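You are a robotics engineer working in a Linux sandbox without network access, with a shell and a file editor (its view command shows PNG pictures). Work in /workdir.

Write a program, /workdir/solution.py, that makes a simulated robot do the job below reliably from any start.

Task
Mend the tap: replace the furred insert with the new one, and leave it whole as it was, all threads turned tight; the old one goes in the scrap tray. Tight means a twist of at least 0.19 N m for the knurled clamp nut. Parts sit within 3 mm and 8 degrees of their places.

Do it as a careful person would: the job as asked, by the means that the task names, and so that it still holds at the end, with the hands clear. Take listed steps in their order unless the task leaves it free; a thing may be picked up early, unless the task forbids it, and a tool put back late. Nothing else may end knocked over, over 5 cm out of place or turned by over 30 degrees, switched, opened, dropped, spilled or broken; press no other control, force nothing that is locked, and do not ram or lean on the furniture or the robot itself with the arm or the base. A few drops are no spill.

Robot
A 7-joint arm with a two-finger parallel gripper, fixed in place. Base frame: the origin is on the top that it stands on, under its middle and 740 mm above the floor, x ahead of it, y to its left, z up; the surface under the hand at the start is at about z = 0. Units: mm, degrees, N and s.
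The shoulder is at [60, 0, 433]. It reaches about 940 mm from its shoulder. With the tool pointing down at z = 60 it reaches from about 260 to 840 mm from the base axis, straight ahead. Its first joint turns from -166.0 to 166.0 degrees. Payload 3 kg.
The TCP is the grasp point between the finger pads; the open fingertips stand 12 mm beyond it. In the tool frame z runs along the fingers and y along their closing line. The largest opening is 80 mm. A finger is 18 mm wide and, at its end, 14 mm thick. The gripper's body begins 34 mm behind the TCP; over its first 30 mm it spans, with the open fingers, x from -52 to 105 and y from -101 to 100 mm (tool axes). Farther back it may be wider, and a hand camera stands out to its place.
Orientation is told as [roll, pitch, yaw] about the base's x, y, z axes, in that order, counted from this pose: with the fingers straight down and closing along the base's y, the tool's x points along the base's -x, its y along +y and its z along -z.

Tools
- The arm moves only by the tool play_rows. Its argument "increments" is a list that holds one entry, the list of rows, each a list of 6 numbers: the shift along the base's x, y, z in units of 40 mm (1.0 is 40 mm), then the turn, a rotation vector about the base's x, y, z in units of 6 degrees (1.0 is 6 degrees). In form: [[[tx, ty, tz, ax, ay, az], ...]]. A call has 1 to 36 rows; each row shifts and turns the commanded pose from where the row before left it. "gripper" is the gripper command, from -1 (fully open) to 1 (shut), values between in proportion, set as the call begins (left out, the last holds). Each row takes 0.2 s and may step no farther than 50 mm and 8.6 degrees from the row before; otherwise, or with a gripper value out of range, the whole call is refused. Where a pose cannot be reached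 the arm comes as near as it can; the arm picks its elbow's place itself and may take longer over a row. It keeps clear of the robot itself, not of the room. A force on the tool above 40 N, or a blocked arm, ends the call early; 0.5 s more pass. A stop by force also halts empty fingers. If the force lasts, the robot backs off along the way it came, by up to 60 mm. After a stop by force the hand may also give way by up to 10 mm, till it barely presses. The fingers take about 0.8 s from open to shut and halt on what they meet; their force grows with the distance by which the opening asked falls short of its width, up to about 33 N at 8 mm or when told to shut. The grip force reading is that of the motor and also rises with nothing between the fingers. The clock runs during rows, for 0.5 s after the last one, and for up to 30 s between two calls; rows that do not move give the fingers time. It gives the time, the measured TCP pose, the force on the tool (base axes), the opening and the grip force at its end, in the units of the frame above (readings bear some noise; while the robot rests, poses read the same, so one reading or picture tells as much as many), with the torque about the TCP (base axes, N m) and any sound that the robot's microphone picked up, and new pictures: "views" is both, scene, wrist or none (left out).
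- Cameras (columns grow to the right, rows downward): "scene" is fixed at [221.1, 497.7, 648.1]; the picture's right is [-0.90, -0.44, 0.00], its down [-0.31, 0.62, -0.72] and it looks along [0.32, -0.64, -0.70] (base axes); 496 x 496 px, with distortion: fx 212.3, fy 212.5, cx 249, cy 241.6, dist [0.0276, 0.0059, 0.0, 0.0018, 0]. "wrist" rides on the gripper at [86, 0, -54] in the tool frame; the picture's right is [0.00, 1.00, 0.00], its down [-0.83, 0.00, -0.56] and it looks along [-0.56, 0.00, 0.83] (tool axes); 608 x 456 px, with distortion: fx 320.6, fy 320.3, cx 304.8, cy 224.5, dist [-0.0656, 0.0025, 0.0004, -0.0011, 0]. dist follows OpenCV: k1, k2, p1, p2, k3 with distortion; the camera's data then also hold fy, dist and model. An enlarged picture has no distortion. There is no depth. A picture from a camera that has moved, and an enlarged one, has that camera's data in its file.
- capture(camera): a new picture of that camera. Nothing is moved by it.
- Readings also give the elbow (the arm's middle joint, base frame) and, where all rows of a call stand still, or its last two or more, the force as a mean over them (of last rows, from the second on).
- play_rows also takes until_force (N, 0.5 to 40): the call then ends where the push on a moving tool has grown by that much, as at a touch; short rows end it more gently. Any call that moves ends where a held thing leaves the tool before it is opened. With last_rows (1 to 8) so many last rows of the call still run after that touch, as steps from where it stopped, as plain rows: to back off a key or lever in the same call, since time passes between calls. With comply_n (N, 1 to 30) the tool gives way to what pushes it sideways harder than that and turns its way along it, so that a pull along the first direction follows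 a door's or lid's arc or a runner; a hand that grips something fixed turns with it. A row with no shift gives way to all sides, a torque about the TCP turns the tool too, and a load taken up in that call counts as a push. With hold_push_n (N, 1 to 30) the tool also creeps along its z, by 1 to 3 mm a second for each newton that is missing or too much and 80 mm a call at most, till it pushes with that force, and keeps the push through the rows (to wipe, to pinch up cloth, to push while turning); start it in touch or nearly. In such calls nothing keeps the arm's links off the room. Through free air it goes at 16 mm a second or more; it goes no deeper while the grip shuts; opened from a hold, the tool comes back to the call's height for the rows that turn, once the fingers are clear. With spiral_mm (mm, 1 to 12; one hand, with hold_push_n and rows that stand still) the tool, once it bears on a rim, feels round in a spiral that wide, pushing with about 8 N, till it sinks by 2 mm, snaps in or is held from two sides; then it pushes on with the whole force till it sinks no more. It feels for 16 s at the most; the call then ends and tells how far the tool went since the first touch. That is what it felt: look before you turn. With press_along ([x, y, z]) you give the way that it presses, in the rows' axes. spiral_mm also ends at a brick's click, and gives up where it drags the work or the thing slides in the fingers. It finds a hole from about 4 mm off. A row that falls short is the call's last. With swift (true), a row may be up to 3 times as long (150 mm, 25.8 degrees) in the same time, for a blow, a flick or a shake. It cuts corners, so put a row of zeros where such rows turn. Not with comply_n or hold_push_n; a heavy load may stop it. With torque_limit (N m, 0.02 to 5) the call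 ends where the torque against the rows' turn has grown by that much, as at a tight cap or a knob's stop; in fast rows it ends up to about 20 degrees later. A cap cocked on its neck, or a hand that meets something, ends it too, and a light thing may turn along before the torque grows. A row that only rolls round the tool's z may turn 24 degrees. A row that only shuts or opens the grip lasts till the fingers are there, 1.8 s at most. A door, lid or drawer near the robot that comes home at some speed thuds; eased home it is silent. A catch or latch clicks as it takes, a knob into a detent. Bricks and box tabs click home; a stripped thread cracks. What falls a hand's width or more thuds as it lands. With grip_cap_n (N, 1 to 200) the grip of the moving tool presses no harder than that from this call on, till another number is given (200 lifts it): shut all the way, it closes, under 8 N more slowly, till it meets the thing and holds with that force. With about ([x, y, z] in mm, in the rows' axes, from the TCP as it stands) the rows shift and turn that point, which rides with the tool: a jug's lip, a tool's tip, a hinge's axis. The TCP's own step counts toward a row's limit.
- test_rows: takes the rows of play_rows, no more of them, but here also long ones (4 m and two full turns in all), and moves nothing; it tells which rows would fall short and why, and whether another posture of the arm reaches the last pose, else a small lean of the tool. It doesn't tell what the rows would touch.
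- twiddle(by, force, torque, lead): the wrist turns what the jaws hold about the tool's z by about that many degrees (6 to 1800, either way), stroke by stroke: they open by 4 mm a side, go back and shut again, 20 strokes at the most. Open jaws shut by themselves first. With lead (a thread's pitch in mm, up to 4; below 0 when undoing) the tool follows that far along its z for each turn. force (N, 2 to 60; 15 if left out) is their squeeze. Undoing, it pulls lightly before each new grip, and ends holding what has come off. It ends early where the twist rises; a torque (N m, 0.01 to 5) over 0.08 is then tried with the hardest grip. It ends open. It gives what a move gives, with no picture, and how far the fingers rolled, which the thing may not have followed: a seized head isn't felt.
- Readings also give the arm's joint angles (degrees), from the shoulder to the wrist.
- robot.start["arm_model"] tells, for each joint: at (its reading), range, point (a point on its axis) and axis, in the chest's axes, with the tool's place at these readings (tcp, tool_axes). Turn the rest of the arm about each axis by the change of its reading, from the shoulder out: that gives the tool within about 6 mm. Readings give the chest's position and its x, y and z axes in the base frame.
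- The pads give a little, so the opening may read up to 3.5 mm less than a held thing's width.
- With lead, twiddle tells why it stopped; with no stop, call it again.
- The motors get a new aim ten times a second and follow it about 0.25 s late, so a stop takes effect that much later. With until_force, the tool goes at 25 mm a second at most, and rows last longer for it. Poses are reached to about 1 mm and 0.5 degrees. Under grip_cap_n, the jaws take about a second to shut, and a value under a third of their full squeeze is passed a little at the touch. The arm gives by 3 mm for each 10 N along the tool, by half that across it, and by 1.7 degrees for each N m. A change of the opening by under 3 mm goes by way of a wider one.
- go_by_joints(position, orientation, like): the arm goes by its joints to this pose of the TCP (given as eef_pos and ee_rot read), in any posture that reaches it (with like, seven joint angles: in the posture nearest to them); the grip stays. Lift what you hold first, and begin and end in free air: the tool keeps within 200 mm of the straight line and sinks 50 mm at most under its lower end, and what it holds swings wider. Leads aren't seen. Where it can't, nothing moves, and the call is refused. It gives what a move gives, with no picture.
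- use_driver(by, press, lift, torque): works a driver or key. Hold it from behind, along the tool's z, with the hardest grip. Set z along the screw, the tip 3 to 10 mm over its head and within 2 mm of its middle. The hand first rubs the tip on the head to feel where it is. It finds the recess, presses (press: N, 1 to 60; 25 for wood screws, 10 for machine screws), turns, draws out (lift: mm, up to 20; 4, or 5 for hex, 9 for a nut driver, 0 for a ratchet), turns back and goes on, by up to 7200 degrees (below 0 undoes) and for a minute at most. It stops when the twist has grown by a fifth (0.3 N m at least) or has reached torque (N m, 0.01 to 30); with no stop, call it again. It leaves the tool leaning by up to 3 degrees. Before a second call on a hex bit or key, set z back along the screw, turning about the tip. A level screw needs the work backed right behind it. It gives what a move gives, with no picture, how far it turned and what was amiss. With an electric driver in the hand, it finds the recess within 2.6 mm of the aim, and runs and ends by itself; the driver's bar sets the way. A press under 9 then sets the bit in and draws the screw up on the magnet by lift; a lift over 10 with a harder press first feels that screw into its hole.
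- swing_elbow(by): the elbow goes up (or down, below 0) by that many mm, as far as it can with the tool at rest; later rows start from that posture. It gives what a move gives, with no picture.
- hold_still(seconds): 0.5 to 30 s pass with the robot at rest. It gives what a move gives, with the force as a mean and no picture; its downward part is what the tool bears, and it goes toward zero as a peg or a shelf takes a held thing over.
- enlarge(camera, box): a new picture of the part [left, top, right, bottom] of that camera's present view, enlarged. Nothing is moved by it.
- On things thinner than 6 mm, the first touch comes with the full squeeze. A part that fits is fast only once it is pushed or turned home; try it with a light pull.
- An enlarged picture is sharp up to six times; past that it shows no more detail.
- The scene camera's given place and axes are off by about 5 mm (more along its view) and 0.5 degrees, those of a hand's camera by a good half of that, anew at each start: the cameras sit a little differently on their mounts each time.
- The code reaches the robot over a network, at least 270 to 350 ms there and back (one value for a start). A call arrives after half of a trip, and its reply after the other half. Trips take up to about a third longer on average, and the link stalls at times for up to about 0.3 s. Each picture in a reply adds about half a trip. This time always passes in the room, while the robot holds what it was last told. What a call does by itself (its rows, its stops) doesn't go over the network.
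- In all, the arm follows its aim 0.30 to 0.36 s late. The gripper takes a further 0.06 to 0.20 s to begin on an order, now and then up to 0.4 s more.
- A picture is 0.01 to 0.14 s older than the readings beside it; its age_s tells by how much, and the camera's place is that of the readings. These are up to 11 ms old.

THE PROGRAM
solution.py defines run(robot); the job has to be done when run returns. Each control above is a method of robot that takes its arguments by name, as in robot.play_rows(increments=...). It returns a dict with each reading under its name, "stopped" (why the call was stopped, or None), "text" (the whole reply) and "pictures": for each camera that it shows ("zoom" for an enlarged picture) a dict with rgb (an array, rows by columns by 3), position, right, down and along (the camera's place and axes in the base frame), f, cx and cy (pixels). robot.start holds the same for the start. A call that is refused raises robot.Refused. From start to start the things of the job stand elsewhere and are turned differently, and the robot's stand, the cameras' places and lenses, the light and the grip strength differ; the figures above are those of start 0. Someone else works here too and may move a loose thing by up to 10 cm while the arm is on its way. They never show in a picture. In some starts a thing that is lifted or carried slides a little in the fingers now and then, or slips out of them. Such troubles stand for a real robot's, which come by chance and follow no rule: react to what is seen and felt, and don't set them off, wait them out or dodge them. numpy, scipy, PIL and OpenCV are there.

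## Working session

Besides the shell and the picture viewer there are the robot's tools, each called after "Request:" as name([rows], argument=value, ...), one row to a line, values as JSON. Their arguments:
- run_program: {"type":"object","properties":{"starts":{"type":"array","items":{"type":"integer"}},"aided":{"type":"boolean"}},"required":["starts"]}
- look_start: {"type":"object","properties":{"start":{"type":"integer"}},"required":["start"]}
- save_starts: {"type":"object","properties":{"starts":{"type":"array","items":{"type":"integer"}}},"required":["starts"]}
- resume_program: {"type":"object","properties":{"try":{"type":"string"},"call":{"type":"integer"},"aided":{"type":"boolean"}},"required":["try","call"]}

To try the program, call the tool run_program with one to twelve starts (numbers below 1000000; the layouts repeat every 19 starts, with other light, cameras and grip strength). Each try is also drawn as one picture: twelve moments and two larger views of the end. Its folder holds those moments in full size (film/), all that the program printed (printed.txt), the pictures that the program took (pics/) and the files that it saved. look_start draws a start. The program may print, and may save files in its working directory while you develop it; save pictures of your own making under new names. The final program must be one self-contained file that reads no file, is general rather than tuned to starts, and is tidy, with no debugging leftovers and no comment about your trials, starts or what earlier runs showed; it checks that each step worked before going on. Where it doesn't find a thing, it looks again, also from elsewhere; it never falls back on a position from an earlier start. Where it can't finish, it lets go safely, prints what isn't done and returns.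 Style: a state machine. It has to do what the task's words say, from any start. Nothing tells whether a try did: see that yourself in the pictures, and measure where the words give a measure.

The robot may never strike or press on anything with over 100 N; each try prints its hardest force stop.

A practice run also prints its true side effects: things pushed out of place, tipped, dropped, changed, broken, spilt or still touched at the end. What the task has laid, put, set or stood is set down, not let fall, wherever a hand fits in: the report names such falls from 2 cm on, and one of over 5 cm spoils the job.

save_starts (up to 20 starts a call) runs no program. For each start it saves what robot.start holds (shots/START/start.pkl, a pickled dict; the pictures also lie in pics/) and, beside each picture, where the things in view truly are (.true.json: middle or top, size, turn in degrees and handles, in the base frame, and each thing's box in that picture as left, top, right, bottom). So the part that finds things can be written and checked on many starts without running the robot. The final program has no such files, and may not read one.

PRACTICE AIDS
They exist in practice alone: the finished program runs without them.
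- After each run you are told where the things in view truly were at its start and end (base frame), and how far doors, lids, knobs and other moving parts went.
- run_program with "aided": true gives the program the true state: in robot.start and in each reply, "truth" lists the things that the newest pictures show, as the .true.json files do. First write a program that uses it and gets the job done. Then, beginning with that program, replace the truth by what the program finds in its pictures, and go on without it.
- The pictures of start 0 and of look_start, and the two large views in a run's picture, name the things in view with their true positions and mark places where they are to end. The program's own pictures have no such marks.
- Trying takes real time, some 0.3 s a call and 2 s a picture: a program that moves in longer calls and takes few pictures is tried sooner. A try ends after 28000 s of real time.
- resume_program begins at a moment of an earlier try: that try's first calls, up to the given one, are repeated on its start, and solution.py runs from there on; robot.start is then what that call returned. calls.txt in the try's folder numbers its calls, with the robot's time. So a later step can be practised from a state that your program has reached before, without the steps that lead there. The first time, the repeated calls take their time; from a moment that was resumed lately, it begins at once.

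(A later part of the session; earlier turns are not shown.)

View /workdir/runs/061_start441/film.png

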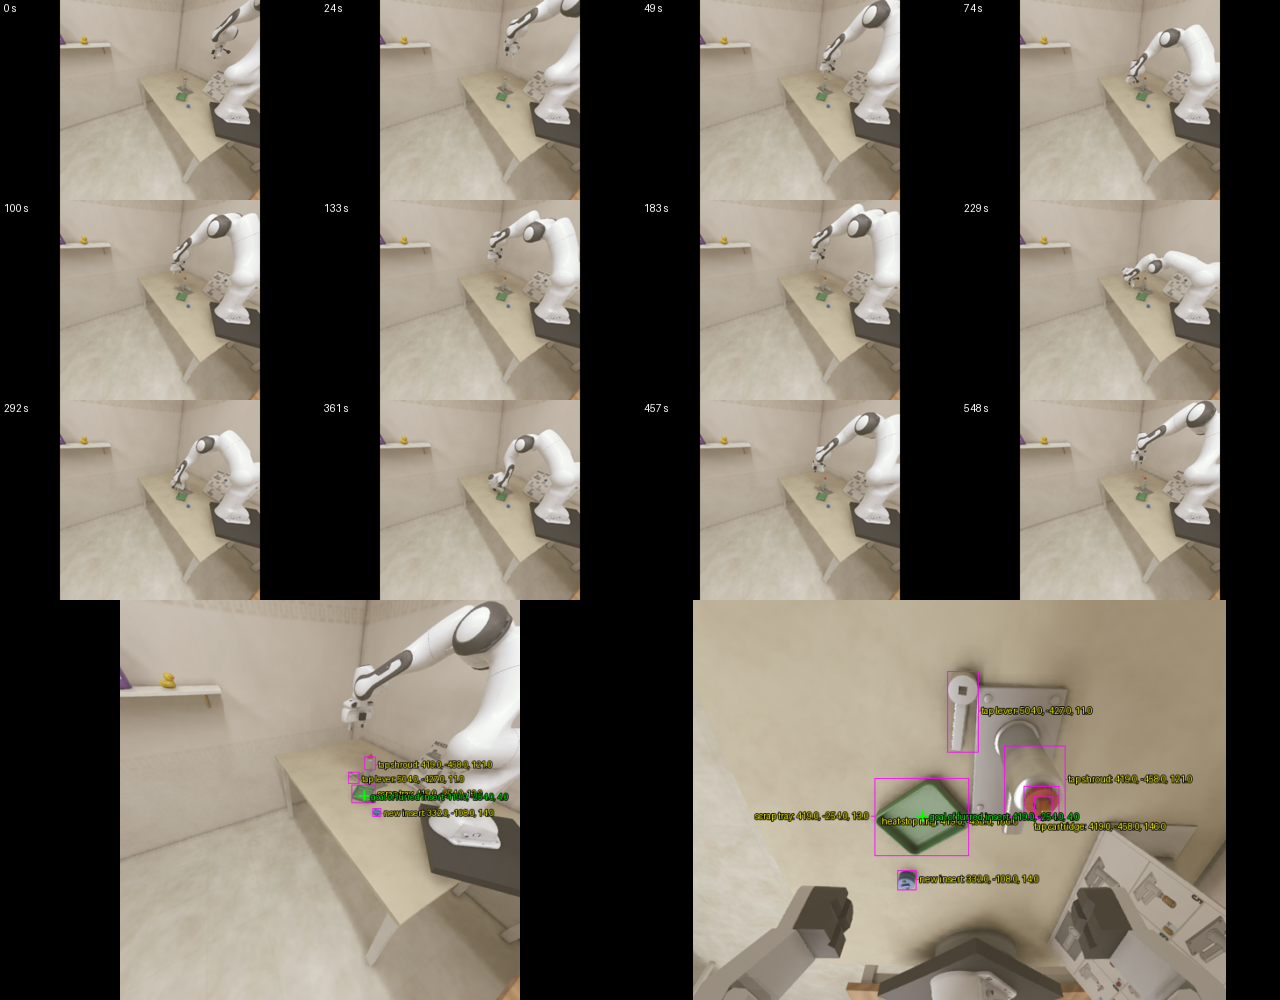

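```bash
cd /workdir; ls src; wc -l src/*; ls runs/061_start441 runs/061_start441/pics | head -120; head -80 runs/061_start441/calls.txt | cut -c1-200
```

```text
a_geometry.py
b_things.py
c_vision.py
d_arm.py
e_bench.py
f_job.py
z_dev.py
  180 src/a_geometry.py
  117 src/b_things.py
  360 src/c_vision.py
  274 src/d_arm.py
  369 src/e_bench.py
  508 src/f_job.py
   83 src/z_dev.py
 1891 total
runs/061_start441:
calls.txt
film
film.png
pics
printed.txt
solution.py

runs/061_start441/pics:
000_scene.json
000_scene.png
000_wrist.json
000_wrist.png
003_wrist.json
003_wrist.png
006_wrist.json
006_wrist.png
008_wrist.json
008_wrist.png
011_wrist.json
011_wrist.png
015_wrist.json
015_wrist.png
017_wrist.json
017_wrist.png
020_wrist.json
020_wrist.png
022_wrist.json
022_wrist.png
026_wrist.json
026_wrist.png
028_wrist.json
028_wrist.png
031_wrist.json
031_wrist.png
033_wrist.json
033_wrist.png
037_zoom.json
037_zoom.png
058_wrist.json
058_wrist.png
060_wrist.json
060_wrist.png
063_wrist.json
063_wrist.png
065_wrist.json
065_wrist.png
069_zoom.json
069_zoom.png
071_zoom.json
071_zoom.png
074_zoom.json
074_zoom.png
076_zoom.json
076_zoom.png
087_wrist.json
087_wrist.png
090_wrist.json
090_wrist.png
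092_wrist.json
092_wrist.png
094_wrist.json
094_wrist.png
098_zoom.json
098_zoom.png
100_zoom.json
100_zoom.png
102_zoom.json
102_zoom.png
105_zoom.json
105_zoom.png
115_wrist.json
115_wrist.png
118_wrist.json
118_wrist.png
120_wrist.json
120_wrist.png
122_wrist.json
122_wrist.png
126_zoom.json
126_zoom.png
128_zoom.json
128_zoom.png
130_zoom.json
130_zoom.png
132_zoom.json
132_zoom.png
145_wrist.json
145_wrist.png
148_wrist.json
148_wrist.png
150_wrist.json
150_wrist.png
152_wrist.json
152_wrist.png
156_zoom.json
156_zoom.png
158_zoom.json
158_zoom.png
160_zoom.json
160_zoom.png
162_zoom.json
162_zoom.png
173_wrist.json
173_wrist.png
175_wrist.json
175_wrist.png
177_wrist.json
177_wrist.png
180_wrist.json
180_wrist.png
186_zoom.json
186_zoom.png
188_zoom.json
188_zoom.png
190_zoom.json
190_zoom.png
192_zoom.json
192_zoom.png
206_wrist.json
1 1.6 s play_rows
2 4.0 s play_rows
3 4.4 s capture
4 7.1 s play_rows
5 7.4 s capture
6 10.0 s play_rows
7 10.3 s capture
8 12.8 s play_rows
9 13.2 s capture
10 17.3 s play_rows
11 18.7 s play_rows
12 19.0 s capture
13 21.6 s play_rows
14 21.9 s capture
15 24.4 s play_rows
16 24.8 s capture
17 27.4 s play_rows
18 27.7 s capture
19 31.2 s play_rows
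20 32.6 s play_rows
21 33.0 s capture
22 35.6 s play_rows
23 36.0 s capture
24 38.5 s play_rows
25 38.9 s capture
26 41.5 s play_rows
27 41.8 s capture
28 44.0 s test_rows
29 48.5 s play_rows
30 48.8 s enlarge
31 49.4 s test_rows
32 51.2 s play_rows
33 53.2 s play_rows
34 55.8 s play_rows
35 58.1 s play_rows
36 60.4 s play_rows
37 60.9 s test_rows
38 64.9 s play_rows
39 67.4 s play_rows
40 69.0 s play_rows
41 70.8 s play_rows
42 74.0 s play_rows
43 77.2 s play_rows
44 79.5 s play_rows
45 79.9 s capture
46 82.4 s play_rows
47 82.8 s capture
48 85.3 s play_rows
49 85.6 s capture
50 88.2 s play_rows
51 88.5 s capture
52 93.4 s play_rows
53 94.8 s play_rows
54 95.1 s enlarge
55 97.6 s play_rows
56 97.9 s enlarge
57 100.5 s play_rows
58 100.8 s enlarge
59 103.3 s play_rows
60 103.7 s enlarge
61 108.3 s play_rows
62 110.3 s play_rows
63 118.3 s play_rows
64 123.5 s play_rows
65 125.3 s play_rows
66 128.8 s play_rows
67 130.4 s play_rows
68 130.8 s capture
69 133.3 s play_rows
70 133.7 s capture
71 136.2 s play_rows
72 136.6 s capture
73 139.1 s play_rows
74 139.4 s capture
75 144.4 s play_rows
76 145.9 s play_rows
77 146.4 s enlarge
78 148.9 s play_rows
79 149.2 s enlarge
80 151.7 s play_rows
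```

```bash
cd /workdir; cat src/b_things.py src/e_bench.py
```

```text
# ---------------------------------------------------------------- the things

# The tap's origin is on the table under its column, with x along the spout.
# A part's origin is the middle of its foot.
PLATE = Shape(rectangle(-73.2, 134, 59, 6.7, 3) + [circle(31.8, 12.2)]
              + [circle(6.1, 8.6, x, y) for x in (-60.2, 119.4) for y in (-45, 45)],
              drums=[(28, 8, 87.5)], blocks=[(-73, 134, 59, 0, 6.5), (0, 126, 13.5, 50, 70)])
SPOUT = Shape(rectangle(30, 125, 12.5, 68)[:3])
SEAT = Shape([circle(20.7, 98), circle(18.6, 98.9), circle(27.7, 87.7)], drums=[(20.7, 88, 98)])
INSERT = Shape([circle(17.45, 20.85), circle(17.4, 0), circle(4, 21.3, 0, 10.5),
                circle(4, 21.3, 0, -10.5)] + rectangle(-7.9, 7.9, 3, 26.9, 0.7)
               + posts(7.9, 3, 21, 27) + rectangle(-3.6, 3.6, 3.6, 0),
               drums=[(17.4, 0, 21)], blocks=[(-7.9, 7.9, 3, 21, 27)])
STEM = Shape(rectangle(-4.93, 4.93, 4.93, 71.2, 0.7) + posts(4.93, 4.93, 50, 70),
             blocks=[(-5, 5, 5, 45, 71.2)])
BOSS = STEM + Shape([circle(11.65, 45.15)], drums=[(11.9, 30, 45)])
COLLAR = Shape([circle(18.95, 0), circle(18.85, 7.35)], drums=[(18.9, 0, 7.3)])
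CORE = BOSS + Shape([circle(17.6, 0.5), circle(17.6, 7.1), circle(17.6, 11.8)],
                    drums=[(17.6, 0, 24)])
CARTRIDGE = CORE + COLLAR.raised(23.4)
NUT = Shape([circle(23.95, 0), circle(21.7, 0), circle(23.95, 54.3), circle(23, 55.45),
             circle(13.25, 55.35)], drums=[(23.95, 0, 54.5)])
SHROUD = Shape([circle(27.8, 0), circle(25.3, 0), circle(25.75, 62.35), circle(13.45, 65.35)],
               drums=[(27.8, 0, 57), (25.7, 57, 62.3)])
RING = Shape([circle(16.35, 0), circle(16.45, 7.15), circle(8.65, 8)], drums=[(16.35, 0, 7.2)])
LEVER = Shape([circle(18.7, 0), circle(16.9, 23.85)] + rectangle(20, 90.5, 7.1, 20.4, 1)[:3]
              + rectangle(20, 90, 8.8, 18, 1)[::2] + rectangle(20, 90, 7.1, 9.4, 1)[::2]
              + rectangle(-5.5, 5.5, 5.5, 0),
              drums=[(18.7, 0, 22)], blocks=[(0, 91, 7.5, 10, 20), (0, 91, 9, 10, 18)])
HANDLE_END = (62, 0, 15)
BODY = sum((SPOUT.raised(z) for z in (-20, -40, -60)), PLATE + SEAT)   # with no room under it
WHOLE = PLATE + SPOUT + SHROUD.raised(88) + RING.raised(156).bare() + LEVER.raised(163)
TRAY = Shape(rectangle(-64.7, 64.7, 54.7, 23, 12) + rectangle(-60.5, 60.5, 50.5, 25, 9))
TRAY_FLOOR = 4.0

# Weights for the logarithms of red, green and blue: on that colour the sum is 1 over the table's.
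BLUE = (-4.5, 0.0, 4.5)
GREEN = (-6.0, 12.0, -6.0)


@dataclass(eq=False)
class Thing:
    """A loose thing: its look, how it is held and fitted, and where it is thought to be."""
    name: str
    shape: Shape
    radius: float
    height: float
    period: int = 0       # the turn after which it looks the same; 0 if it is round
    seat: float = 0.0     # the height of its foot as it sits loose in the tap
    mouth: float = 0.0    # the height that its foot must clear on the way in or out
    grip: float = 0.0     # the TCP's height over its foot
    width: float = 0.0    # the opening that holds it there
    waist: float = 0.0    # how far from its foot it is taken when it lies on its side
    crown: float = 0.0    # the height of its foot when it stands on its head
    handle: float = 0.0   # the room that its handle adds to its radius
    tint: tuple = None
    likeness: float = 0.7  # the share of its edges that a picture must show
    keeps_turn: bool = True  # whether it goes back turned just as it came out
    rest: np.ndarray = field(default_factory=pose)  # how it lies on a level surface
    sag: np.ndarray = field(default_factory=pose)   # from its seat to its place in the whole tap
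    pose: np.ndarray = None

    def fitted(self, tap):
        return raised(tap, self.seat) @ self.sag

    def rests(self, rolls):
        """The ways in which it may come to lie, with so many rolls when it is on its side."""
        rolls = np.linspace(0, self.period, rolls if self.period else 1, endpoint=False)
        sides = [pose((0, 0, self.radius), pitch=90) @ pose(yaw=roll)
                 for roll in ((-84, 84) if self.handle else rolls)]
        head = pose((0, 0, self.crown), pitch=180)
        return [self.rest] + sides * bool(self.waist) + [head] * bool(self.crown)

    def perches(self):
        """The ways in which it may come to hang on the tap; a long sleeve may do so aslant."""
        feet = np.arange(self.seat, self.mouth + 4, 6)
        slants = product(feet[1:-4:2], (13, 27)) if self.crown > 40 else ()
        return [pose((0, 0, foot), pitch=tilt) for foot, tilt in chain(zip(feet, 0 * feet), slants)]

    def settled(self, placed):
        """Its pose once it has been let go on the table."""
        return pose(placed[:2, 3], yaw_of(placed)) @ self.rest if tilt_of(placed) < 60 else placed

    def middle(self, placed):
        return apply(placed, (0, 0, self.height / 2))

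    def is_held_by(self, opening):
        """Whether fingers that have shut to an opening can be holding it."""
        return opening > 6 if self.handle and not self.stands else abs(opening - self.width) < 3.5

    @property
    def extent(self):
        return self.radius + self.handle

    @property
    def stands(self):
        return tilt_of(self.pose) < 45


class Things:
    def __init__(self):
        self.lever = Thing("lever", LEVER, 18.7, 26, 360, 164.5, 182, 14.5, 37.4, 12, 25, handle=41,
                           likeness=0.5, rest=pose((0, 0, 2.5), pitch=7), sag=pose(pitch=3))
        self.ring = Thing("heat stop ring", RING, 16.5, 8, 0, 156, 182, 14.6, 31.7, 4)
        self.shroud = Thing("shroud", SHROUD, 28, 66, 0, 88, 182, 63, 55, 44, 65.5, likeness=0.6)
        self.nut = Thing("clamp nut", NUT, 24, 56, 0, 94, 182, 56.5, 47.6, 36, 55.5, likeness=0.6,
                         keeps_turn=False, sag=pose((0, 0, -5)))
        self.collar = Thing("pressure ring", COLLAR, 19, 8, 0, 133.4, 182, 15.5, 37, 4)
        self.cartridge = Thing("cartridge", CARTRIDGE, 18, 72, 90, 110, 116, 46.5, 23.5, 46)
        self.old = Thing("furred insert", INSERT, 17.5, 28, 180, 88, 99, 24.5, 33.6, 10.5, 21)
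        self.new = Thing("new insert", INSERT, 17.5, 28, 180, 88, 99, 24.5, 33.6, 10.5, 21,
                         tint=BLUE, keeps_turn=False)
        self.tray = Thing("scrap tray", TRAY, 85, 25, 180, tint=GREEN, likeness=0.4)
        self.stack = [self.lever, self.ring, self.shroud, self.nut, self.cartridge]
        self.all = self.stack + [self.old, self.new, self.tray]


# ---------------------------------------------------------------- room to move

HAND_BOXES = [((-52, -101, -150), (40, 101, -34)), ((0, -60, -150), (112, 60, -34)),
              ((-60, -60, -290), (60, 60, -150))]
WRIST_BOX = [((-250, -100, -72), (40, 100, 300))]   # all the room that the wrist may take
FOREARM_BOX = [((-FOREARM, -100, -56), (45, 100, 56))]
CLUTTER_HEIGHT = 300.0
STAND_RADIUS, STAND_HEIGHT = 300.0, 110.0   # the robot's own stand
HOVER = 65.0
STOOP = 27.0   # the most that the hand can lean to its camera's side, down at the table


def gap_to(boxes, frame, points):
    """The least distance from boxes in a frame to the points; below 0 if some lie inside."""
    local = apply(inv(frame), points)
    gaps = []
    for low, high in boxes:
        outside = np.maximum(low - local, local - high)
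        gaps.append(norm(np.maximum(outside, 0), axis=1) + np.minimum(outside.max(1), 0))
    return np.min(gaps, initial=200.0)


def clearance(tool, opening, points, part=None, held=None):
    """The least distance from the hand and a held part to the points."""
    half = opening / 2
    fingers = [((-9, -half - 14, -5), (9, half + 14, 12)),
               ((-11, -half - 30, -34), (11, half + 30, -5))]
    points = points[np.abs(points[:, :2] - tool[:2, 3]).max(1) < 200 + 200 * norm(tool[:2, 2])]
    return min(gap_to(HAND_BOXES + fingers, tool, points),
               gap_to(part.shape.boxes(), tool @ held, points) if part else np.inf)


def wrist_clearance(tool, points):
    place = apply(tool, (0, 0, -HAND_LENGTH))
    return gap_to(WRIST_BOX, pose(place, bearing(place)), points)


def forearm_clearance(tool, points):
    out, up = wrist_of(tool)
    frame = pose(SHOULDER, bearing(tool[:, 3])) @ pose((out, 0, up), pitch=forearm_slope(tool))
    return gap_to(FOREARM_BOX, frame, points)


def fits_in(tool, opening, points, least):
    """Whether the arm can take a pose with some room left between it and the points."""
    return (in_reach(tool) and clearance(tool, opening, points) - 3 * strain(tool) >= least
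            and forearm_clearance(tool, points) > least + 5)


class Bench:
    """What stands on the table, and the ways and poses that keep clear of it."""

    CELL, HALF = 5.0, 520.0

    def __init__(self, things):
        self.things = things
        self.tap = None
        self.clutter = np.zeros((0, 3))
        self.tried = []    # places that were chosen for parking
        self.barred = []   # poses that the hand could not get to

    def map_clutter(self, views):
        """Takes whatever is neither bare table nor a known thing to be a tall obstacle."""
        axis = np.arange(-self.HALF, self.HALF + 1, self.CELL)
        self.grid = np.dstack(np.meshgrid(axis, axis, 0)) + self.tap[:3, 3]
        blocked = cluttered(views, self.grid)
        for placed, low, high in ((self.tap, (-90, -75), (165, 75)),
                                  (self.things.tray.pose, (-80, -70), (80, 70)),
                                  (self.things.new.pose, (-32, -32), (32, 32))):
            local = apply(inv(placed), self.grid)[..., :2]
            blocked &= ~((local > low) & (local < high)).all(2)
        blocked = ndimage.binary_opening(blocked, iterations=2)
        fields, _ = ndimage.label(~(blocked | ndimage.binary_closing(blocked, iterations=4)))
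        blocked = fields != fields[len(axis) // 2, len(axis) // 2]
        self.room = ndimage.distance_transform_edt(~blocked) * self.CELL
        rim = self.grid[blocked & ~ndimage.binary_erosion(blocked, border_value=1)][::2]
        walls = np.vstack([rim + [0, 0, z] for z in np.arange(CLUTTER_HEIGHT, 0, -29)])
        by_stand = norm(walls[:, :2], axis=1) < STAND_RADIUS
        self.clutter = walls[~by_stand | (walls[:, 2] < STAND_HEIGHT)]

    def room_at(self, place):
        """How far a place on the table is from the clutter."""
        cell = (place[1::-1] - self.grid[0, 0, 1::-1]) / self.CELL
        return ndimage.map_coordinates(self.room, cell[:, None], order=0)[0]

    def ground_at(self, place):
        """The pose under a place, on the table or on the tap's plate."""
        x, y, _ = apply(inv(self.tap), place)
        return pose((*place[:2], 7.5 * (-73 < x < 134 and abs(y) < 59)))

    def open_spot(self, place):
        """The nearest place over which the hand can turn round without meeting the clutter."""
        spots = self.grid[self.room >= min(135, self.room.max())][:, :2]
        return spots[norm(spots - place[:2], axis=1).argmin()]

    def is_open(self, thing, placed):
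        """Whether a thing could be at a pose: on the tap, or on the table where nothing else is."""
        middle = np.r_[thing.middle(placed)[:2], 25]
        gaps = [gap_to(PLATE.boxes(), self.tap, [middle])]
        gaps += [gap_to(other.shape.boxes(), other.pose, [middle])
                 for other in self.things.all if other is not thing]
        return placed[2, 3] > 80 or (min(gaps) > 8 and self.room_at(middle) > 5
                                     and norm(middle) < 880)

    def masked(self, views, sought):
        """The views without the edges of the things on the table that are not sought."""
        known = [(thing.shape, thing.pose) for thing in self.things.all
                 if thing is not sought and not self.on_tap(thing)]
        for view, (shape, placed) in product(views, known + [(PLATE + SPOUT, self.tap)]):
            view.ignore(shape, placed)
        return views

    def solids(self, without=None):
        """Points all over the tap and the loose things."""
        points = [apply(thing.pose, thing.shape.outline()) for thing in self.things.all
                  if thing.pose is not None and thing is not without]
        if self.tap is not None:
            points.append(apply(self.tap, BODY.outline()))
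        return np.vstack(points + [np.zeros((0, 3))])

    def on_tap(self, part):
        return apart(part.pose, self.tap) < 25 and part.pose[2, 3] > 80

    def is_seated(self, part):
        return self.on_tap(part) and part.pose[2, 3] < part.seat + 4 and tilt_of(part.pose) <= 8

    def is_under_spout(self, part):
        x, y, z = apply(inv(self.tap) @ part.pose, part.shape.outline()).T
        return np.any((20 < x) & (x < 132) & (np.abs(y) < 19) & (z < 60))

    def in_tray(self, part):
        x, y, z = apply(inv(self.things.tray.pose), part.middle(part.pose))
        return abs(x) < 50 and abs(y) < 40 and z < 26

    def route(self, arm, goal, opening):
        """The corners of the lowest way up, across and down that keeps clear of everything."""
        solids = self.solids(arm.part)

        def gaps(poses, points):
            return [clearance(tool, opening, points, arm.part, arm.held) for tool in poses]

        lowest = max(arm.aim[2, 3], goal[2, 3])
        for z in np.arange(lowest, max(lowest + 1, CLUTTER_HEIGHT + 130), 12):
            ends = [within_reach(raised(tool, z - tool[2, 3])) for tool in (arm.aim, goal)]
            across = [within_reach(tool) for tool in between(*ends, np.linspace(0, 1, 20))]
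            beside = np.minimum(gaps(across, self.clutter),
                                [wrist_clearance(tool, self.clutter) for tool in across])
            if (min(gaps(across, solids)) > 14
                    and min(beside) > min(14, beside[0] - 5, beside[-1] - 5)):
                break
        return [end for end, tool in zip(ends, (arm.aim, goal)) if z > tool[2, 3] + 1] + [goal]

    def leeway(self, tool, opening, solids, enough):
        """How well the hand keeps clear; the clutter counts less, as it is mapped too large."""
        return (min(clearance(tool, opening, solids), enough)
                + 0.5 * min(clearance(tool, opening, self.clutter) - enough, 0))

    def upright_grips(self, part, leans):
        """(merit, pose) pairs for taking a standing part from above."""
        stand, turns = part.pose, [(turn, 0) for turn in range(0, 360, 15)]
        if self.is_seated(part):
            stand = pose((*part.pose[:2, 3], part.seat), yaw_of(part.pose))
        if part.handle:
            square = min((0, 180), key=lambda turn: abs(
                twist_of(self.tap @ pose(yaw=turn) @ DOWN) - MIDDLE_TWIST))
            skews = (0,) if self.on_tap(part) else (0, -15, 15, -30, 30)
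            turns = [(square + skew, abs(skew)) for skew in skews]
        for lean, (turn, skew) in product(leans, turns):
            grip = pose((0, 0, part.grip), turn, lean) @ DOWN
            stranded = part.keeps_turn and not in_reach(part.fitted(self.tap) @ grip)
            yield -0.1 * abs(lean) - 0.4 * skew - 8 * stranded, stand @ grip

    @staticmethod
    def fallen_grips(part, leans):
        """(merit, pose) pairs for taking a fallen part; a stoop is always toward its top."""
        x, y, z = part.pose[:3, 2]
        top = math.degrees(math.atan2(y, x))
        waist = apply(part.pose, (0, 0, part.waist))
        heel = min(22, 57 * (waist[2] - 8) / (part.width / 2 + 27))
        turns, heels = [top + 180] + [top] * (STOOP not in leans), (0, heel, -heel)
        if z < -0.7:
            waist = apply(part.pose, (0, 0, part.crown - part.waist - 5))
            turns, heels = range(0, 360, 15), (0,)
        for turn, lean, heel in product(turns, leans, heels):
            tool = pose(waist, turn, roll=heel) @ DOWN @ pose(pitch=-lean)
            yield -0.3 * abs(lean - leans[0]) - 0.4 * abs(heel), tool @ pose((0, 0, -7))

    @staticmethod
    def lever_grips(part, spot):
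        """(merit, pose) pairs for taking the fallen lever from above at a spot of it."""
        x, y, z = apply(part.pose, spot)
        for turn in (0, 180):
            yield 0, pose((x, y, max(z + 5, 14)), yaw_of(part.pose) + turn) @ DOWN

    def grips(self, part):
        """The sets of grips on a part, the best first, each with the room that it needs.

        The second set is for where the hand is short of room.
        """
        if part.stands:
            return [(self.upright_grips(part, (0,)), 8),
                    (self.upright_grips(part, (0, -15, 15, -22, 22, -28, 28)), -3)]
        if part.handle:
            return [(self.lever_grips(part, HANDLE_END), 8),
                    (self.lever_grips(part, (0, 0, part.waist)), 2)]
        return [(self.fallen_grips(part, (STOOP,)), 5), (self.fallen_grips(part, (0, 20, -25)), 2)]

    def is_untried(self, tool):
        """Whether a pose differs from those that the hand has failed to get to."""
        changes = (steps_through([tool, other])[0] for other in self.barred)
        return all(norm(change[:3]) > 20 or norm(change[3:]) > 35 for change in changes)

    def grasp(self, part, arm):
        """The pose in which to take a part."""
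        on_tap = self.on_tap(part)
        solids, opening = np.zeros((0, 3)) if on_tap else self.solids(part), part.width + 26
        for grips, least in self.grips(part):
            options = [(tool, merit + self.leeway(tool, opening, solids, 25) - 3 * strain(tool)
                        - 0.04 * abs(twist_of(tool) - MIDDLE_TWIST)
                        - 0.02 * abs(twist_of(tool) - twist_of(arm.aim)))
                       for merit, tool in grips if fits_in(tool, opening, solids, least)
                       and (on_tap or self.is_untried(tool))]
            if options:
                return arm.first_in_reach(options)
        raise HemmedIn(f"the hand has no room at the {part.name}")

    @staticmethod
    def pushes(part, way):
        """(merit, pose) pairs for the shut fingers behind a part; it should not roll or turn."""
        frame = pose(part.middle(part.pose)[:2], way)
        body = apply(part.pose, part.shape.outline())
        x, y, z = apply(inv(frame), body).T
        rolling = 0 if part.handle else abs(part.pose[:3, 2] @ frame[:3, 1])
        for aside, twist, lean in product((0, 0.8 * y.min(), 0.8 * y.max()), range(-75, 170, 15),
                                          (0, -STOOP, 35)):
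            tips = (x[np.abs(y - aside) < 20].min() - 20, aside,
                    z.min() + 0.4 * np.ptp(z) + abs(lean) / 7)
            tool = upright(apply(frame, tips), twist) @ pose(pitch=lean) @ pose((0, 0, -12))
            if clearance(tool, 0, body) > 1:
                skew = abs(wrap(yaw_of(tool) - way, 180))
                yield -30 * rolling - 12 * bool(aside) - 0.2 * abs(lean) - 0.05 * skew, tool

    def sweep(self, part):
        """The start and end of the push that brings a part farthest into the open."""
        solids = self.solids(part)
        standing = solids[solids[:, 2] > 9]
        options = []
        for way in range(0, 360, 15):
            shifts = [pose(length * heading(way)) for length in range(0, 181, 20)]
            room = np.array([min(gap_to(part.shape.boxes(), placed, standing),
                                 2 * self.room_at(placed[:, 3]),
                                 2 * (270 - abs(norm(placed[:2, 3]) - 560)))
                             for placed in shifts @ part.pose])
            gains = 0.5 * (room - room[0]) - 2 * np.arange(len(shifts))
            gains = gains[np.minimum.accumulate(room) > min(5, room[0] - 8)]
            for merit, start in self.pushes(part, way) if gains.max() > 0 else ():
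                track = list(takewhile(lambda tool: fits_in(tool, 0, solids, 1),
                                       shifts[:len(gains)] @ start))
                if len(track) > 2 and self.is_untried(start):
                    last = 2 + gains[2:len(track)].argmax()
                    free = min(self.leeway(track[i], 0, solids, 10) for i in (0, last))
                    options.append((start, track[last], merit + free + gains[last]))
        if not options:
            raise HemmedIn(f"the hand has no room to push the {part.name}")
        return ranked(options)[0][:2]

    @staticmethod
    def fitting(part, held, target, twist):
        """The tool's pose that puts a held part at a pose in the tap, nearest to a twist."""
        options = []
        for turn in range(0, 360, max(part.period, 180) if part.period else 5):
            tool = target @ pose(yaw=turn) @ inv(held)
            cost = abs(wrap(turn)) if part.keeps_turn else abs(twist_of(tool) - twist)
            options.append((cost + 500 * (not in_reach(tool)), tool))
        return min(options, key=lambda option: option[0])[1]

    def parking(self, part, arm):
        """The tool's pose that puts the held part on free table, out of later steps' way."""
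        for _ in range(8):
            tool = self.free_stand(part, arm)
            self.tried.append(part.middle(tool @ arm.held)[:2])
            if arm.reaches(tool):
                return tool
        raise Setback(f"no free place for the {part.name} is within reach")

    @staticmethod
    def laying(part, arm):
        """The hand's lean for putting the held part down, and the twists to try with it.

        The hand cannot lean far enough to stand a fallen part quite upright, so the part is let go
        on the edge of its foot and rocks the rest of the way. One that was taken upright across
        its side, or on its head, is laid so that the hand can stoop toward its top next time.
        """
        twists = sorted(range(-30, 151, 30), key=lambda twist: abs(twist - twist_of(arm.aim)))
        if part.handle and abs(arm.held[2, 0]) > 0.7:
            hand = moved_to(pose(pitch=-52) @ inv(arm.held), (0, 0, 0))
            return pose(yaw=-yaw_of(hand @ DOWN)) @ hand, twists
        x, _, z = (arm.held @ inv(part.rest))[:3, 2]
        slant = math.degrees(math.atan2(x, -z))
        if part.handle and tilt_of(arm.held @ DOWN) > 45:
            lean = 0
        elif not -45 < slant < 82:
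            lean = slant - 102 if 140 < slant < 165 else 0
            twists += [-55, -75]
        else:
            sway = 0.55 * math.degrees(math.atan2(2 * part.radius, part.height))
            lean = min(slant, max(slant - sway, 34))
            if lean > 12:
                twists.sort(key=lambda twist: abs(twist - 10))
        return DOWN @ pose(pitch=lean), twists

    def is_handy(self, part, placed, obstacles):
        """Whether a part that is let go at a pose will be open to the best kind of grip."""
        grips, least = self.grips(replace(part, pose=part.settled(placed)))[0]
        return any(strain(tool) < 2 and fits_in(tool, part.width + 26, obstacles, least + 8)
                   for merit, tool in grips if merit == 0)

    def free_places(self, part, farthest, margin):
        """Places on the table that keep a margin from everything, the nearest to the tap first."""
        places = self.grid[::3, ::3][self.room[::3, ::3] > 60]
        spread, way = norm(places, axis=1), norm(places - self.tap[:3, 3], axis=1)
        free = (370 < spread) & (spread < 740) & (125 < way) & (way < farthest)
        for spot in self.tried:
            free &= norm(places[:, :2] - spot, axis=1) > 35
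        for other in self.things.all:
            if other is not part and not self.on_tap(other):
                least = other.extent + part.extent + 2 * margin
                if other in (self.things.new, self.things.tray) and part.height > 40:
                    least = max(least, 120 + part.extent + margin)
                free &= norm(places[:, :2] - other.pose[:2, 3], axis=1) > least
        return (place for place in places[free][way[free].argsort()]
                if wrist_clearance(upright(place, 0), self.clutter) >= margin)

    def free_stand(self, part, arm):
        hand, twists = self.laying(part, arm)
        lying = hand @ arm.held
        offset = np.r_[part.middle(lying)[:2], apply(lying, part.shape.outline())[:, 2].min()]
        solids = self.solids(part)
        obstacles = np.vstack([solids, self.clutter])
        for farthest, margin, choosy in ((260, 26, True), (300, 18, True), (340, 12, True),
                                         (500, 12, False)):
            for place, twist in product(self.free_places(part, farthest, margin), twists):
                tool = pose(place, bearing(place) + twist) @ pose(-offset) @ hand
                if (strain(tool) < 2 and in_reach(tool) and wrist_clearance(tool, solids) > -10
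                        and clearance(tool, arm.opening + 26, obstacles, part, arm.held) > margin
                        and (not choosy or self.is_handy(part, tool @ arm.held, obstacles))):
                    return tool
        raise Setback(f"there is no free place for the {part.name}")

    def scrapping(self, part, arm):
        """The tool's pose that stands the held part in the tray, as near its middle as it can."""
        solids, tray = self.solids(part), self.things.tray.pose
        lean_axis = np.r_[heading(bearing(tray[:, 3]) - 90), 0]
        stands = []
        for lean in (0, 8, 16, 24) if norm(tray[:2, 3]) > 600 else (0,):
            lift = TRAY_FLOOR + part.radius * math.sin(math.radians(lean))
            for x, y in np.mgrid[-32:33:8, -24:25:8].reshape(2, -1).T:
                stand = nudge(np.r_[apply(tray, (x, y, lift)), lean * lean_axis])
                if shortfall(stand @ inv(arm.held)) == 0:
                    stands.append((0.15 * math.hypot(x, y) + 0.3 * lean, stand))
        options = []
        for cost, stand in sorted(stands, key=lambda option: option[0])[:42:2]:
            tools = [stand @ pose(yaw=turn) @ inv(arm.held) for turn in range(0, 360, 15)]
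            options += [(tool, self.leeway(tool, part.width + 12, solids, 15) - cost
                         - 0.02 * abs(twist_of(tool) - MIDDLE_TWIST))
                        for tool in tools if in_reach(tool)]
        return arm.first_in_reach(options)
```

```bash
cd /workdir; cat src/f_job.py
```

```text
# ---------------------------------------------------------------- the job

STROKE = (-70.0, 170.0)   # the hand's twist at the two ends of a stroke on the nut
TIGHT, FIRM = 0.21, 0.29   # N m: enough for the nut, and the most that is asked of it
FIT_TURNS = (0, 0, 4, -4, 8, -8)
SWING_LAG = 28   # how far short of plumb the pinched lever hangs
MOST_TRIES = 12


class Job:
    """A state machine: each state is a method that gives the next one, or None at the end.

    Each step takes one part (look, grasp, lift), delivers it (park, scrap or fit) and checks it.
    """

    def __init__(self, robot):
        self.refusal = robot.Refused
        self.arm = Arm(robot)
        self.things = things = Things()
        self.bench = Bench(things)
        self.steps = ([(part, self.park) for part in things.stack] + [(things.old, self.scrap)]
                      + [(part, self.fit) for part in [things.new] + things.stack[::-1]])
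        self.home = self.arm.tool[:2, 3]
        self.views = []
        self.guide = None        # where the thing stands that the next part must slip over
        self.nut_is_on = True
        self.axis_is_known = False
        self.tries = self.misfits = 0

    @property
    def part(self):
        return self.steps[0][0]

    @property
    def deliver(self):
        return self.steps[0][1]

    def run(self):
        state = self.unfold
        while state:
            try:
                state = state()
            except (Setback, self.refusal) as trouble:
                print(f"Setback: {trouble}")
                self.tries += 1
                state = self.remedy(state, trouble)

    def remedy(self, state, trouble):
        """The state that follows a setback."""
        endings = {self.give_up: self.release, self.release: self.finish, self.finish: None}
        if state in endings:
            return endings[state]
        if self.tries >= MOST_TRIES:
            return self.give_up
        if isinstance(trouble, HemmedIn) and state != self.shove:
            return self.shove
        return self.after_slip if isinstance(trouble, Slipped) else self.back_off

    # ------------------------------------------------------------ moves that states share

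    def travel(self, goal, opening=None):
        """Goes clear of everything to a pose; warily if a setback leads into a tight spot."""
        arm, bench = self.arm, self.bench
        width = arm.opening if opening is None else opening
        obstacles = np.vstack([bench.solids(self.part), bench.clutter])
        wary = self.tries > 0 and clearance(goal, width, obstacles) < 12
        arm.move(*bench.route(arm, goal, width), opening=opening, wary=wary)

    def limber(self, most=35):
        """Straightens the arm, high over the tap, if its posture has drifted."""
        if self.arm.drift() > most:
            high = upright(apply(self.bench.tap, (0, 0, 390)), MIDDLE_TWIST)
            with suppress(OutOfReach):
                self.travel(high)
            if self.arm.tool[2, 3] > 150:
                self.arm.straighten(high)

    def hover(self, place, z, opening=None):
        """Brings the upright hand over a place, with the arm in its plain posture."""
        self.limber()
        self.travel(upright((*place[:2], z), twist_of(self.arm.aim)), opening)

    def head_for(self, tool, height, opening):
        """Goes to a height over a pose, which counts as barred till the hand has got there."""
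        self.bench.barred.append(tool)
        if tilt_of(tool @ DOWN) > 12:
            self.limber(12)
        self.travel(raised(tool, height), opening)

    def confirm(self, part):
        """Looks closely whether a part stands where it is thought to, and notes its pose."""
        self.travel(raised(self.bench.grasp(part, self.arm), HOVER), WIDE_OPEN)
        found = locate(part, self.arm.look_at(part, part.pose, 14), part.pose, 14)
        if found is not None:
            part.pose = found
        return found is not None

    def sightings(self, thing):
        """Poses that a thing may have, as seen from above its last place and round the tap."""
        tap = self.bench.tap[:2, 3]
        away = thing.pose[:2, 3] - tap
        vantages = [tap + away * min(1, 280 / (norm(away) + 1))]
        vantages += [tap + 140 * heading(turn) for turn in (0, 120, 240)]
        seen = []
        for vantage in map(self.bench.open_spot, vantages):
            self.hover(vantage, 350)
            guesses = [pose(vantage) @ rest for rest in thing.rests(1)]
            views = self.bench.masked(self.arm.look_round(), thing)
            places = candidates(thing, views, guesses, 330, partial(self.bench.is_open, thing))
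            fresh = (place for place in places
                     if all(norm(thing.middle(place) - middle) > 22 for middle in seen))
            for place in islice(fresh, 2):
                seen.append(thing.middle(place))
                yield place

    def inspect(self, part, sighting):
        """Looks at a spot from four sides; gives the part's pose if it is there in any way."""
        arm, bench = self.arm, self.bench
        middle = part.middle(sighting)
        if sighting[2, 3] > 80:
            vantage, z, likeness = middle[:2], 290, 0.5
            guesses = [bench.tap @ perch for perch in part.perches()]
        else:
            vantage = bench.open_spot(middle)
            z, likeness = 230 + norm(vantage - middle[:2]) / 2, 0.42
            guesses = [bench.ground_at(middle) @ rest for rest in part.rests(4)]
        self.hover(vantage, z, WIDE_OPEN)
        frame = pose(middle - (0, 0, part.height / 2), yaw_of(sighting))
        views = bench.masked(arm.look_round(lambda: arm.look_at(part, frame, 40)), part)
        return identify(part, views, guesses, partial(bench.is_open, part), likeness)

    def set_down(self, tool):
        """Lowers the held part until the surface bears it, and lets go."""
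        arm, part, z = self.arm, self.part, tool[2, 3]
        borne = arm.feel(z - 10, 4, slow=18 if part.stands else 30)
        if part.stands and (not borne or abs(arm.tool[2, 3] - z) > 15):
            raise Setback(f"the {part.name} did not come to rest where it should")
        arm.let_go(12 if part is self.things.old else 24)

    def empty_hand(self):
        """Lowers whatever the fingers still pinch until it is borne, lets go and backs away."""
        arm = self.arm
        arm.part = None
        with suppress(Setback):
            arm.follow([arm.aim] * 3)
        if arm.opening > 3:
            arm.feel(14, 4, step=3)
        arm.follow([arm.aim], opening=arm.span + 26)
        arm.feel(arm.aim[2, 3] + 50, 15)

    def grip_nut(self, twist, squeeze):
        """Winds the open hand back round the nut and grips it."""
        arm, nut = self.arm, self.things.nut
        nut.pose = raised(self.bench.tap, nut.seat)
        arm.spin(twist)
        arm.ease(upright(apply(nut.pose, (0, 0, nut.grip + 0.7)), twist))
        arm.shut_on(nut, squeeze)

    def nip_up(self):
        """Turns the nut on by small steps; gives the twist that it bears in the last of them."""
        torques = []
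        while len(torques) < 3 or (len(torques) < 8 and np.mean(torques[-3:]) < FIRM):
            self.arm.spin(twist_of(self.arm.aim) - 2.5)
            torques.append(self.arm.torque)
        return np.mean(torques[-3:])

    # ------------------------------------------------------------ states

    def unfold(self):
        """Brings an arm that stands close by the robot's mast out to the side, clear of it."""
        arm = self.arm
        if bearing(arm.tool[:, 3]) > 100:
            if arm.is_hooked():
                arm.unhook()
            self.home = SHOULDER[:2] + (0, 450)
            with suppress(self.refusal):
                arm.straighten(upright((*self.home, 450), MIDDLE_TWIST))
        return self.survey

    def survey(self):
        """Finds the tap, the tray, the new insert and the free table."""
        arm, things, bench = self.arm, self.things, self.bench
        vantage = self.home + 130 * heading(100 * self.tries) * bool(self.tries)
        arm.move(raised(arm.aim, 450 - arm.aim[2, 3]), upright((*vantage, 450), twist_of(arm.aim)),
                 wary=bool(self.tries))
        self.views += arm.look_round()
        arm.camera.doubt(np.zeros(6))
        for rank, (guess, _) in enumerate(find_taps(self.views, vantage, 560)):
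            above = upright((*guess[:2, 3], 430), twist_of(arm.aim))
            if shortfall(above) == 0:
                arm.move(above, wary=bool(rank or self.tries))
                views = arm.look_round()
                tap, agreement = fit_tap(self.views + views, reconcile(views, guess[:2, 3]))
                if agreement > 0.44:
                    break
        else:
            raise Setback("the tap was not found")
        self.views += views
        arm.move(upright((*tap[:2, 3], 260), twist_of(arm.aim)))
        near = arm.look_round()
        tap, _ = fit_tap(self.views + near, tap)
        arm.camera.table_colour = np.median(colours_on(views + near, tap, 160, 0), 0)
        for thing in (things.tray, things.new):
            places = candidates(thing, self.views + near, [pose(tap[:2, 3])], 480)
            if not places:
                raise Setback(f"the {thing.name} was not found")
            thing.pose = places[0]
        for part in things.stack + [things.old]:
            part.pose = part.fitted(tap)
        bench.tap = tap
        bench.map_clutter(self.views)
        self.tries = 0
        return self.look

    def look(self):
        """Makes sure of the place of the step's part."""
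        self.limber()
        if self.part is self.things.nut and self.nut_is_on:
            return self.straddle_nut if self.axis_is_known else self.find_axis
        return self.grasp if self.part.stands and self.confirm(self.part) else self.search

    def search(self):
        """Looks for a part that has been moved or has fallen: on the tap, then on the table.

        The cartridge may have lost its loose pressure ring, which then gets a step of its own.
        """
        part, things, tap = self.part, self.things, self.bench.tap
        if part is things.cartridge and things.collar.pose is None:
            part.shape = CORE + COLLAR.raised(23.4).bare()
            things.collar.pose = things.collar.fitted(tap)
            self.steps.insert(self.steps.index((things.nut, self.fit)), (things.collar, self.fit))
        likely = [part.fitted(tap)] if apart(part.pose, tap) < 100 else []
        for sighting in chain(likely, self.sightings(part)):
            found = self.inspect(part, sighting)
            if found is not None:
                part.pose = found
                return self.grasp
        self.tries += 4
        raise Setback(f"the {part.name} was not found")

    def grasp(self):
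        """Takes the part, unless it has come to its place by itself."""
        arm, part, bench = self.arm, self.part, self.bench
        if (part is self.things.collar and bench.is_seated(part)
                or part is self.things.old and bench.in_tray(part) and self.tries > 4):
            return self.advance
        tool = bench.grasp(part, arm)
        self.head_for(tool, 42, part.width + 26)
        arm.ease(raised(tool, 27))
        arm.feel(tool[2, 3], 10, step=4)
        if abs(arm.tool[2, 3] - tool[2, 3]) > 3:
            raise Setback(f"the hand met something on its way to the {part.name}")
        bench.barred.clear()
        by_handle = part.handle and apart(tool, part.pose) > part.handle
        arm.shut_on(part, LIGHT if by_handle else HARD)
        return self.dangle if by_handle else self.lift

    def shove(self):
        """Pushes a part with the shut fingers to where the hand has room to take it."""
        arm, part = self.arm, self.part
        if part is self.things.old and self.bench.in_tray(part):
            return self.advance
        start, end = self.bench.sweep(part)
        self.head_for(start, 170, None)
        arm.follow([arm.aim], opening=0)
        if not arm.follow(leg(arm.aim, start, 5), until_force=6):
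            arm.follow(leg(arm.aim, end, 4), until_force=8)
            part.pose = pose((arm.tool - start)[:2, 3]) @ part.pose
        arm.move(raised(arm.aim, 120))
        return self.search

    def dangle(self):
        """Lets the fallen lever swing in a light pinch until it hangs along the fingers."""
        arm = self.arm
        side = np.sign(arm.held[0, 3])
        pivot = pose(apply(arm.held, HANDLE_END))
        if arm.feel(150, 10):
            arm.let_go()
            raise Setback("the lever is caught")
        high = raised(arm.aim, 160)
        arm.follow(leg(arm.aim, high, 15) + leg(high, high @ pose(pitch=side * SWING_LAG), 15, 4))
        arm.follow([arm.aim] * 2, opening=0, grip_cap_n=HARD)
        view = arm.look()
        swings = (pivot @ pose((0, 0, slide), pitch=-side * angle) @ inv(pivot)
                  for angle, slide in product(range(65, 116, 5), (3, 9, 15, 21)))
        seen, _ = ranked(refine(LEVER, [view], arm.tool @ swing @ arm.held, [2, 2, 2, 2, 2, 2])
                         for swing in swings)[0]
        arm.held = inv(arm.tool) @ seen
        return self.regrasp

    def find_axis(self):
        """Measures the tap's axis and the camera's error closely, on the nut."""
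        arm, nut = self.arm, self.things.nut
        self.hover(self.bench.tap[:, 3], 215, WIDE_OPEN)
        nut.pose = nut.fitted(self.bench.tap)
        views = arm.look_round(lambda: arm.look_at(nut, nut.pose, 8))
        arm.camera.doubt(arm.camera.error)
        placed, agreement = refine(NUT + BOSS.raised(21).bare(), views, nut.pose,
                                   [2, 2, 0, 0, 0, 0], (3, 2, 1.2, 0.8, 0.6), calibrate=True)
        if agreement > nut.likeness:
            self.bench.tap = moved_to(self.bench.tap, placed[:2, 3])
        elif not self.tries:
            raise Setback("the clamp nut was not seen on the tap")
        self.axis_is_known = True
        return self.straddle_nut

    def straddle_nut(self):
        """Brings the open fingers down on either side of the nut."""
        arm, nut, tap = self.arm, self.things.nut, self.bench.tap
        if apart(arm.aim, tap) > 5 or arm.aim[2, 3] > 220:
            self.hover(tap[:, 3], 215)
        arm.ease(upright(apply(tap, (0, 0, 180)), twist_of(arm.aim)), nut.width + 18)
        if arm.feel(nut.seat + nut.grip + 2, 10):
            raise Setback("the hand met something on its way to the clamp nut")
        return self.tighten if self.deliver == self.fit else self.unscrew

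    def unscrew(self):
        """Turns the nut stroke by stroke until a light pull finds it free."""
        arm = self.arm
        for stroke in range(9):
            self.grip_nut(STROKE[0], HARD)
            if self.tries:   # a nut that has fallen back may be wedged on its thread
                arm.follow([raised(arm.aim, 3)] * 2)
            arm.spin(STROKE[1], rise=1.2, rate=10 if self.tries else 22)
            if (stroke >= 4 or self.tries) and not arm.feel(arm.aim[2, 3] + 12, 10, step=2):
                self.nut_is_on = False
                return self.lift
            arm.let_go(15)
        raise Setback("the clamp nut did not come off")

    def lift(self):
        """Draws the held part out of the tap, or raises it off the table."""
        arm, part, bench = self.arm, self.part, self.bench
        on_tap = bench.on_tap(part)
        if on_tap and tilt_of(part.pose) > 8:
            righted = pose((*bench.tap[:2, 3], part.pose[2, 3]), yaw_of(part.pose))
            arm.follow(leg(arm.aim, righted @ inv(arm.held), 3, 3), until_force=15)
        caught = arm.feel(arm.aim[2, 3] + max(25, (part.mouth + 10 - part.pose[2, 3]) * on_tap), 15)
        if part is self.things.nut:
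            self.nut_is_on = caught and on_tap
        if caught:
            raise Setback(f"the {part.name} is caught")
        if part.handle and bench.is_under_spout(part):
            arm.move(pose(-90 * heading(yaw_of(part.pose))) @ arm.aim, wary=True)
        return self.carry

    def carry(self):
        return self.deliver if tilt_of(self.arm.held @ DOWN) < 10 else self.regrasp

    def park(self):
        part = self.part
        tool = self.bench.parking(part, self.arm)
        self.travel(raised(tool, 70))
        self.set_down(tool)
        self.bench.tried.clear()
        part.pose = part.settled(part.pose)
        return self.check

    def regrasp(self):
        """Puts a part that is held aslant on free table, to take it again in a better way."""
        self.arm.move(raised(self.arm.aim, max(0, 230 - self.arm.aim[2, 3])))
        self.park()
        drawn = self.arm.aim @ pose((0, 0, -35))
        self.arm.move(drawn, raised(drawn, 170))
        self.tries += 1
        return self.look if self.tries < MOST_TRIES else self.give_up

    def scrap(self):
        """Makes sure of the tray's place and stands the furred insert in it."""
        arm, tray = self.arm, self.things.tray
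        for guess in chain([tray.pose], self.sightings(tray)):
            tray.pose = guess
            self.travel(raised(self.bench.scrapping(self.part, arm), HOVER))
            found = locate(tray, arm.look(), guess, 20)
            if found is not None:
                break
        else:
            raise Setback("the scrap tray was not found")
        tray.pose = found
        tool = self.bench.scrapping(self.part, arm)
        self.travel(raised(tool, 45))
        arm.ease(raised(tool, 32))
        self.set_down(tool)
        self.part.pose = pose((*self.part.pose[:2, 3], TRAY_FLOOR), yaw_of(self.part.pose))
        return self.check

    def fit(self):
        """Sees how the part sits in the fingers, lines it up and pushes it home."""
        arm, part, bench = self.arm, self.part, self.bench
        attempt, crosswise = divmod(self.misfits, 2 if part.period == 90 else 1)
        turn = FIT_TURNS[attempt % len(FIT_TURNS)] * bool(part.period) + 90 * crosswise
        place = bench.tap[:2, 3] if self.guide is None or attempt % 2 else self.guide
        target = pose((*place, part.seat), yaw_of(bench.tap) + turn)
        twist = (twist_of(arm.aim) + MIDDLE_TWIST) / 2
        twist = STROKE[1] if part is self.things.nut else twist
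        lead = part.mouth - part.seat
        self.travel(raised(bench.fitting(part, arm.held, target, twist), lead + 16))
        seen = locate_held(part, arm.look_at(part, part.pose, 6), part.pose)
        if seen is not None:
            arm.held = inv(arm.tool) @ seen
        if tilt_of(arm.held @ DOWN) > 10:
            return self.regrasp
        tool = bench.fitting(part, arm.held, target, twist)
        arm.ease(raised(tool, lead + 4))
        if not self.push_home(tool[2, 3]):
            self.misfits += 1
            raise Setback(f"the {part.name} did not go home")
        if apart(arm.tool, tool) > 1.2:
            arm.follow([moved_to(arm.aim, tool[:2, 3])] * 2)
        part.pose = pose((*place, part.seat), yaw_of(part.pose)) @ part.sag
        if part is self.things.nut:
            return self.tighten
        arm.let_go()
        return self.check

    def push_home(self, z):
        """Pushes lightly, then a little harder, then feeling round; tells whether it is home."""
        arm = self.arm
        for force, spiral in ((5, False), (10, False), (5, True)):
            if spiral:
                arm.follow([arm.aim] * 10, hold_push_n=6, spiral_mm=3)
            touched = arm.feel(z - 7, force, step=3)
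            if touched and abs(arm.tool[2, 3] - z) < 2.5:
                return True
        return False

    def tighten(self):
        """Turns the nut on stroke by stroke until the wrist feels it tight."""
        arm, nut = self.arm, self.things.nut
        self.nut_is_on = True
        fast_strokes = 3 if arm.part is nut else 0
        for stroke in range(12):
            if arm.part is None:
                self.grip_nut(STROKE[1], GENTLE)
            rate = 22 if stroke < fast_strokes else 7.2
            stopped = arm.spin(STROKE[0], rise=-1.2, rate=rate, torque_limit=0.17)
            if (stopped or arm.torque > 0.15) and self.nip_up() >= TIGHT:
                arm.let_go()
                nut.pose = nut.fitted(self.bench.tap)
                return self.check
            arm.let_go(15)
        raise Setback("the clamp nut did not get tight")

    def check(self):
        """Backs away and makes sure that the part stays where it belongs."""
        arm, part, things = self.arm, self.part, self.things
        arm.move(raised(arm.aim, HOVER))
        found = locate(part, arm.look_at(part, part.pose, 10), part.pose, 10)
        if found is None:
            raise Setback(f"the {part.name} is not seen where it was put")
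        part.pose = found
        if self.deliver == self.fit:
            askew = abs(wrap(yaw_of(found) - yaw_of(self.bench.tap))) * (part is things.lever)
            if apart(found, self.bench.tap) > 2.5 or askew > 3:
                raise Setback(f"the {part.name} sits askew")
            self.guide = found[:2, 3] if part is things.new else None
            if part in (things.shroud, things.ring):
                view = arm.look_at(things.cartridge, things.cartridge.pose, 4)
                stem, _ = refine(STEM, [view], things.cartridge.pose, [1.5, 1.5, 0, 0, 0, 3])
                self.guide = stem[:2, 3]
        return self.advance

    def advance(self):
        self.steps.pop(0)
        self.tries = self.misfits = 0
        return self.look if self.steps else self.finish

    def back_off(self):
        """After a setback: comes clear and takes the step up again."""
        arm = self.arm
        if self.bench.tap is None:
            return self.unfold
        if arm.part is self.things.nut and self.nut_is_on:
            arm.let_go()
        with suppress(OutOfReach):
            if arm.part:
                self.lift()
            else:
                arm.feel(arm.aim[2, 3] + 50, 15)
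        self.limber()
        return self.carry if arm.part else self.look

    def after_slip(self):
        self.empty_hand()
        return self.search

    def give_up(self):
        """Tells what is not done and stands down what is held."""
        verbs = {self.park: "take off", self.scrap: "scrap", self.fit: "fit"}
        print("Not done:", "; ".join(f"{verbs[how]} the {part.name}" for part, how in self.steps))
        if self.arm.part:
            self.lift()
            self.park()
        return self.finish

    def release(self):
        self.empty_hand()
        return self.finish

    def finish(self):
        """Raises the hand clear of the work."""
        self.arm.move(raised(self.arm.aim, max(0, 340 - self.arm.aim[2, 3])))


def run(robot):
    Job(robot).run()
```

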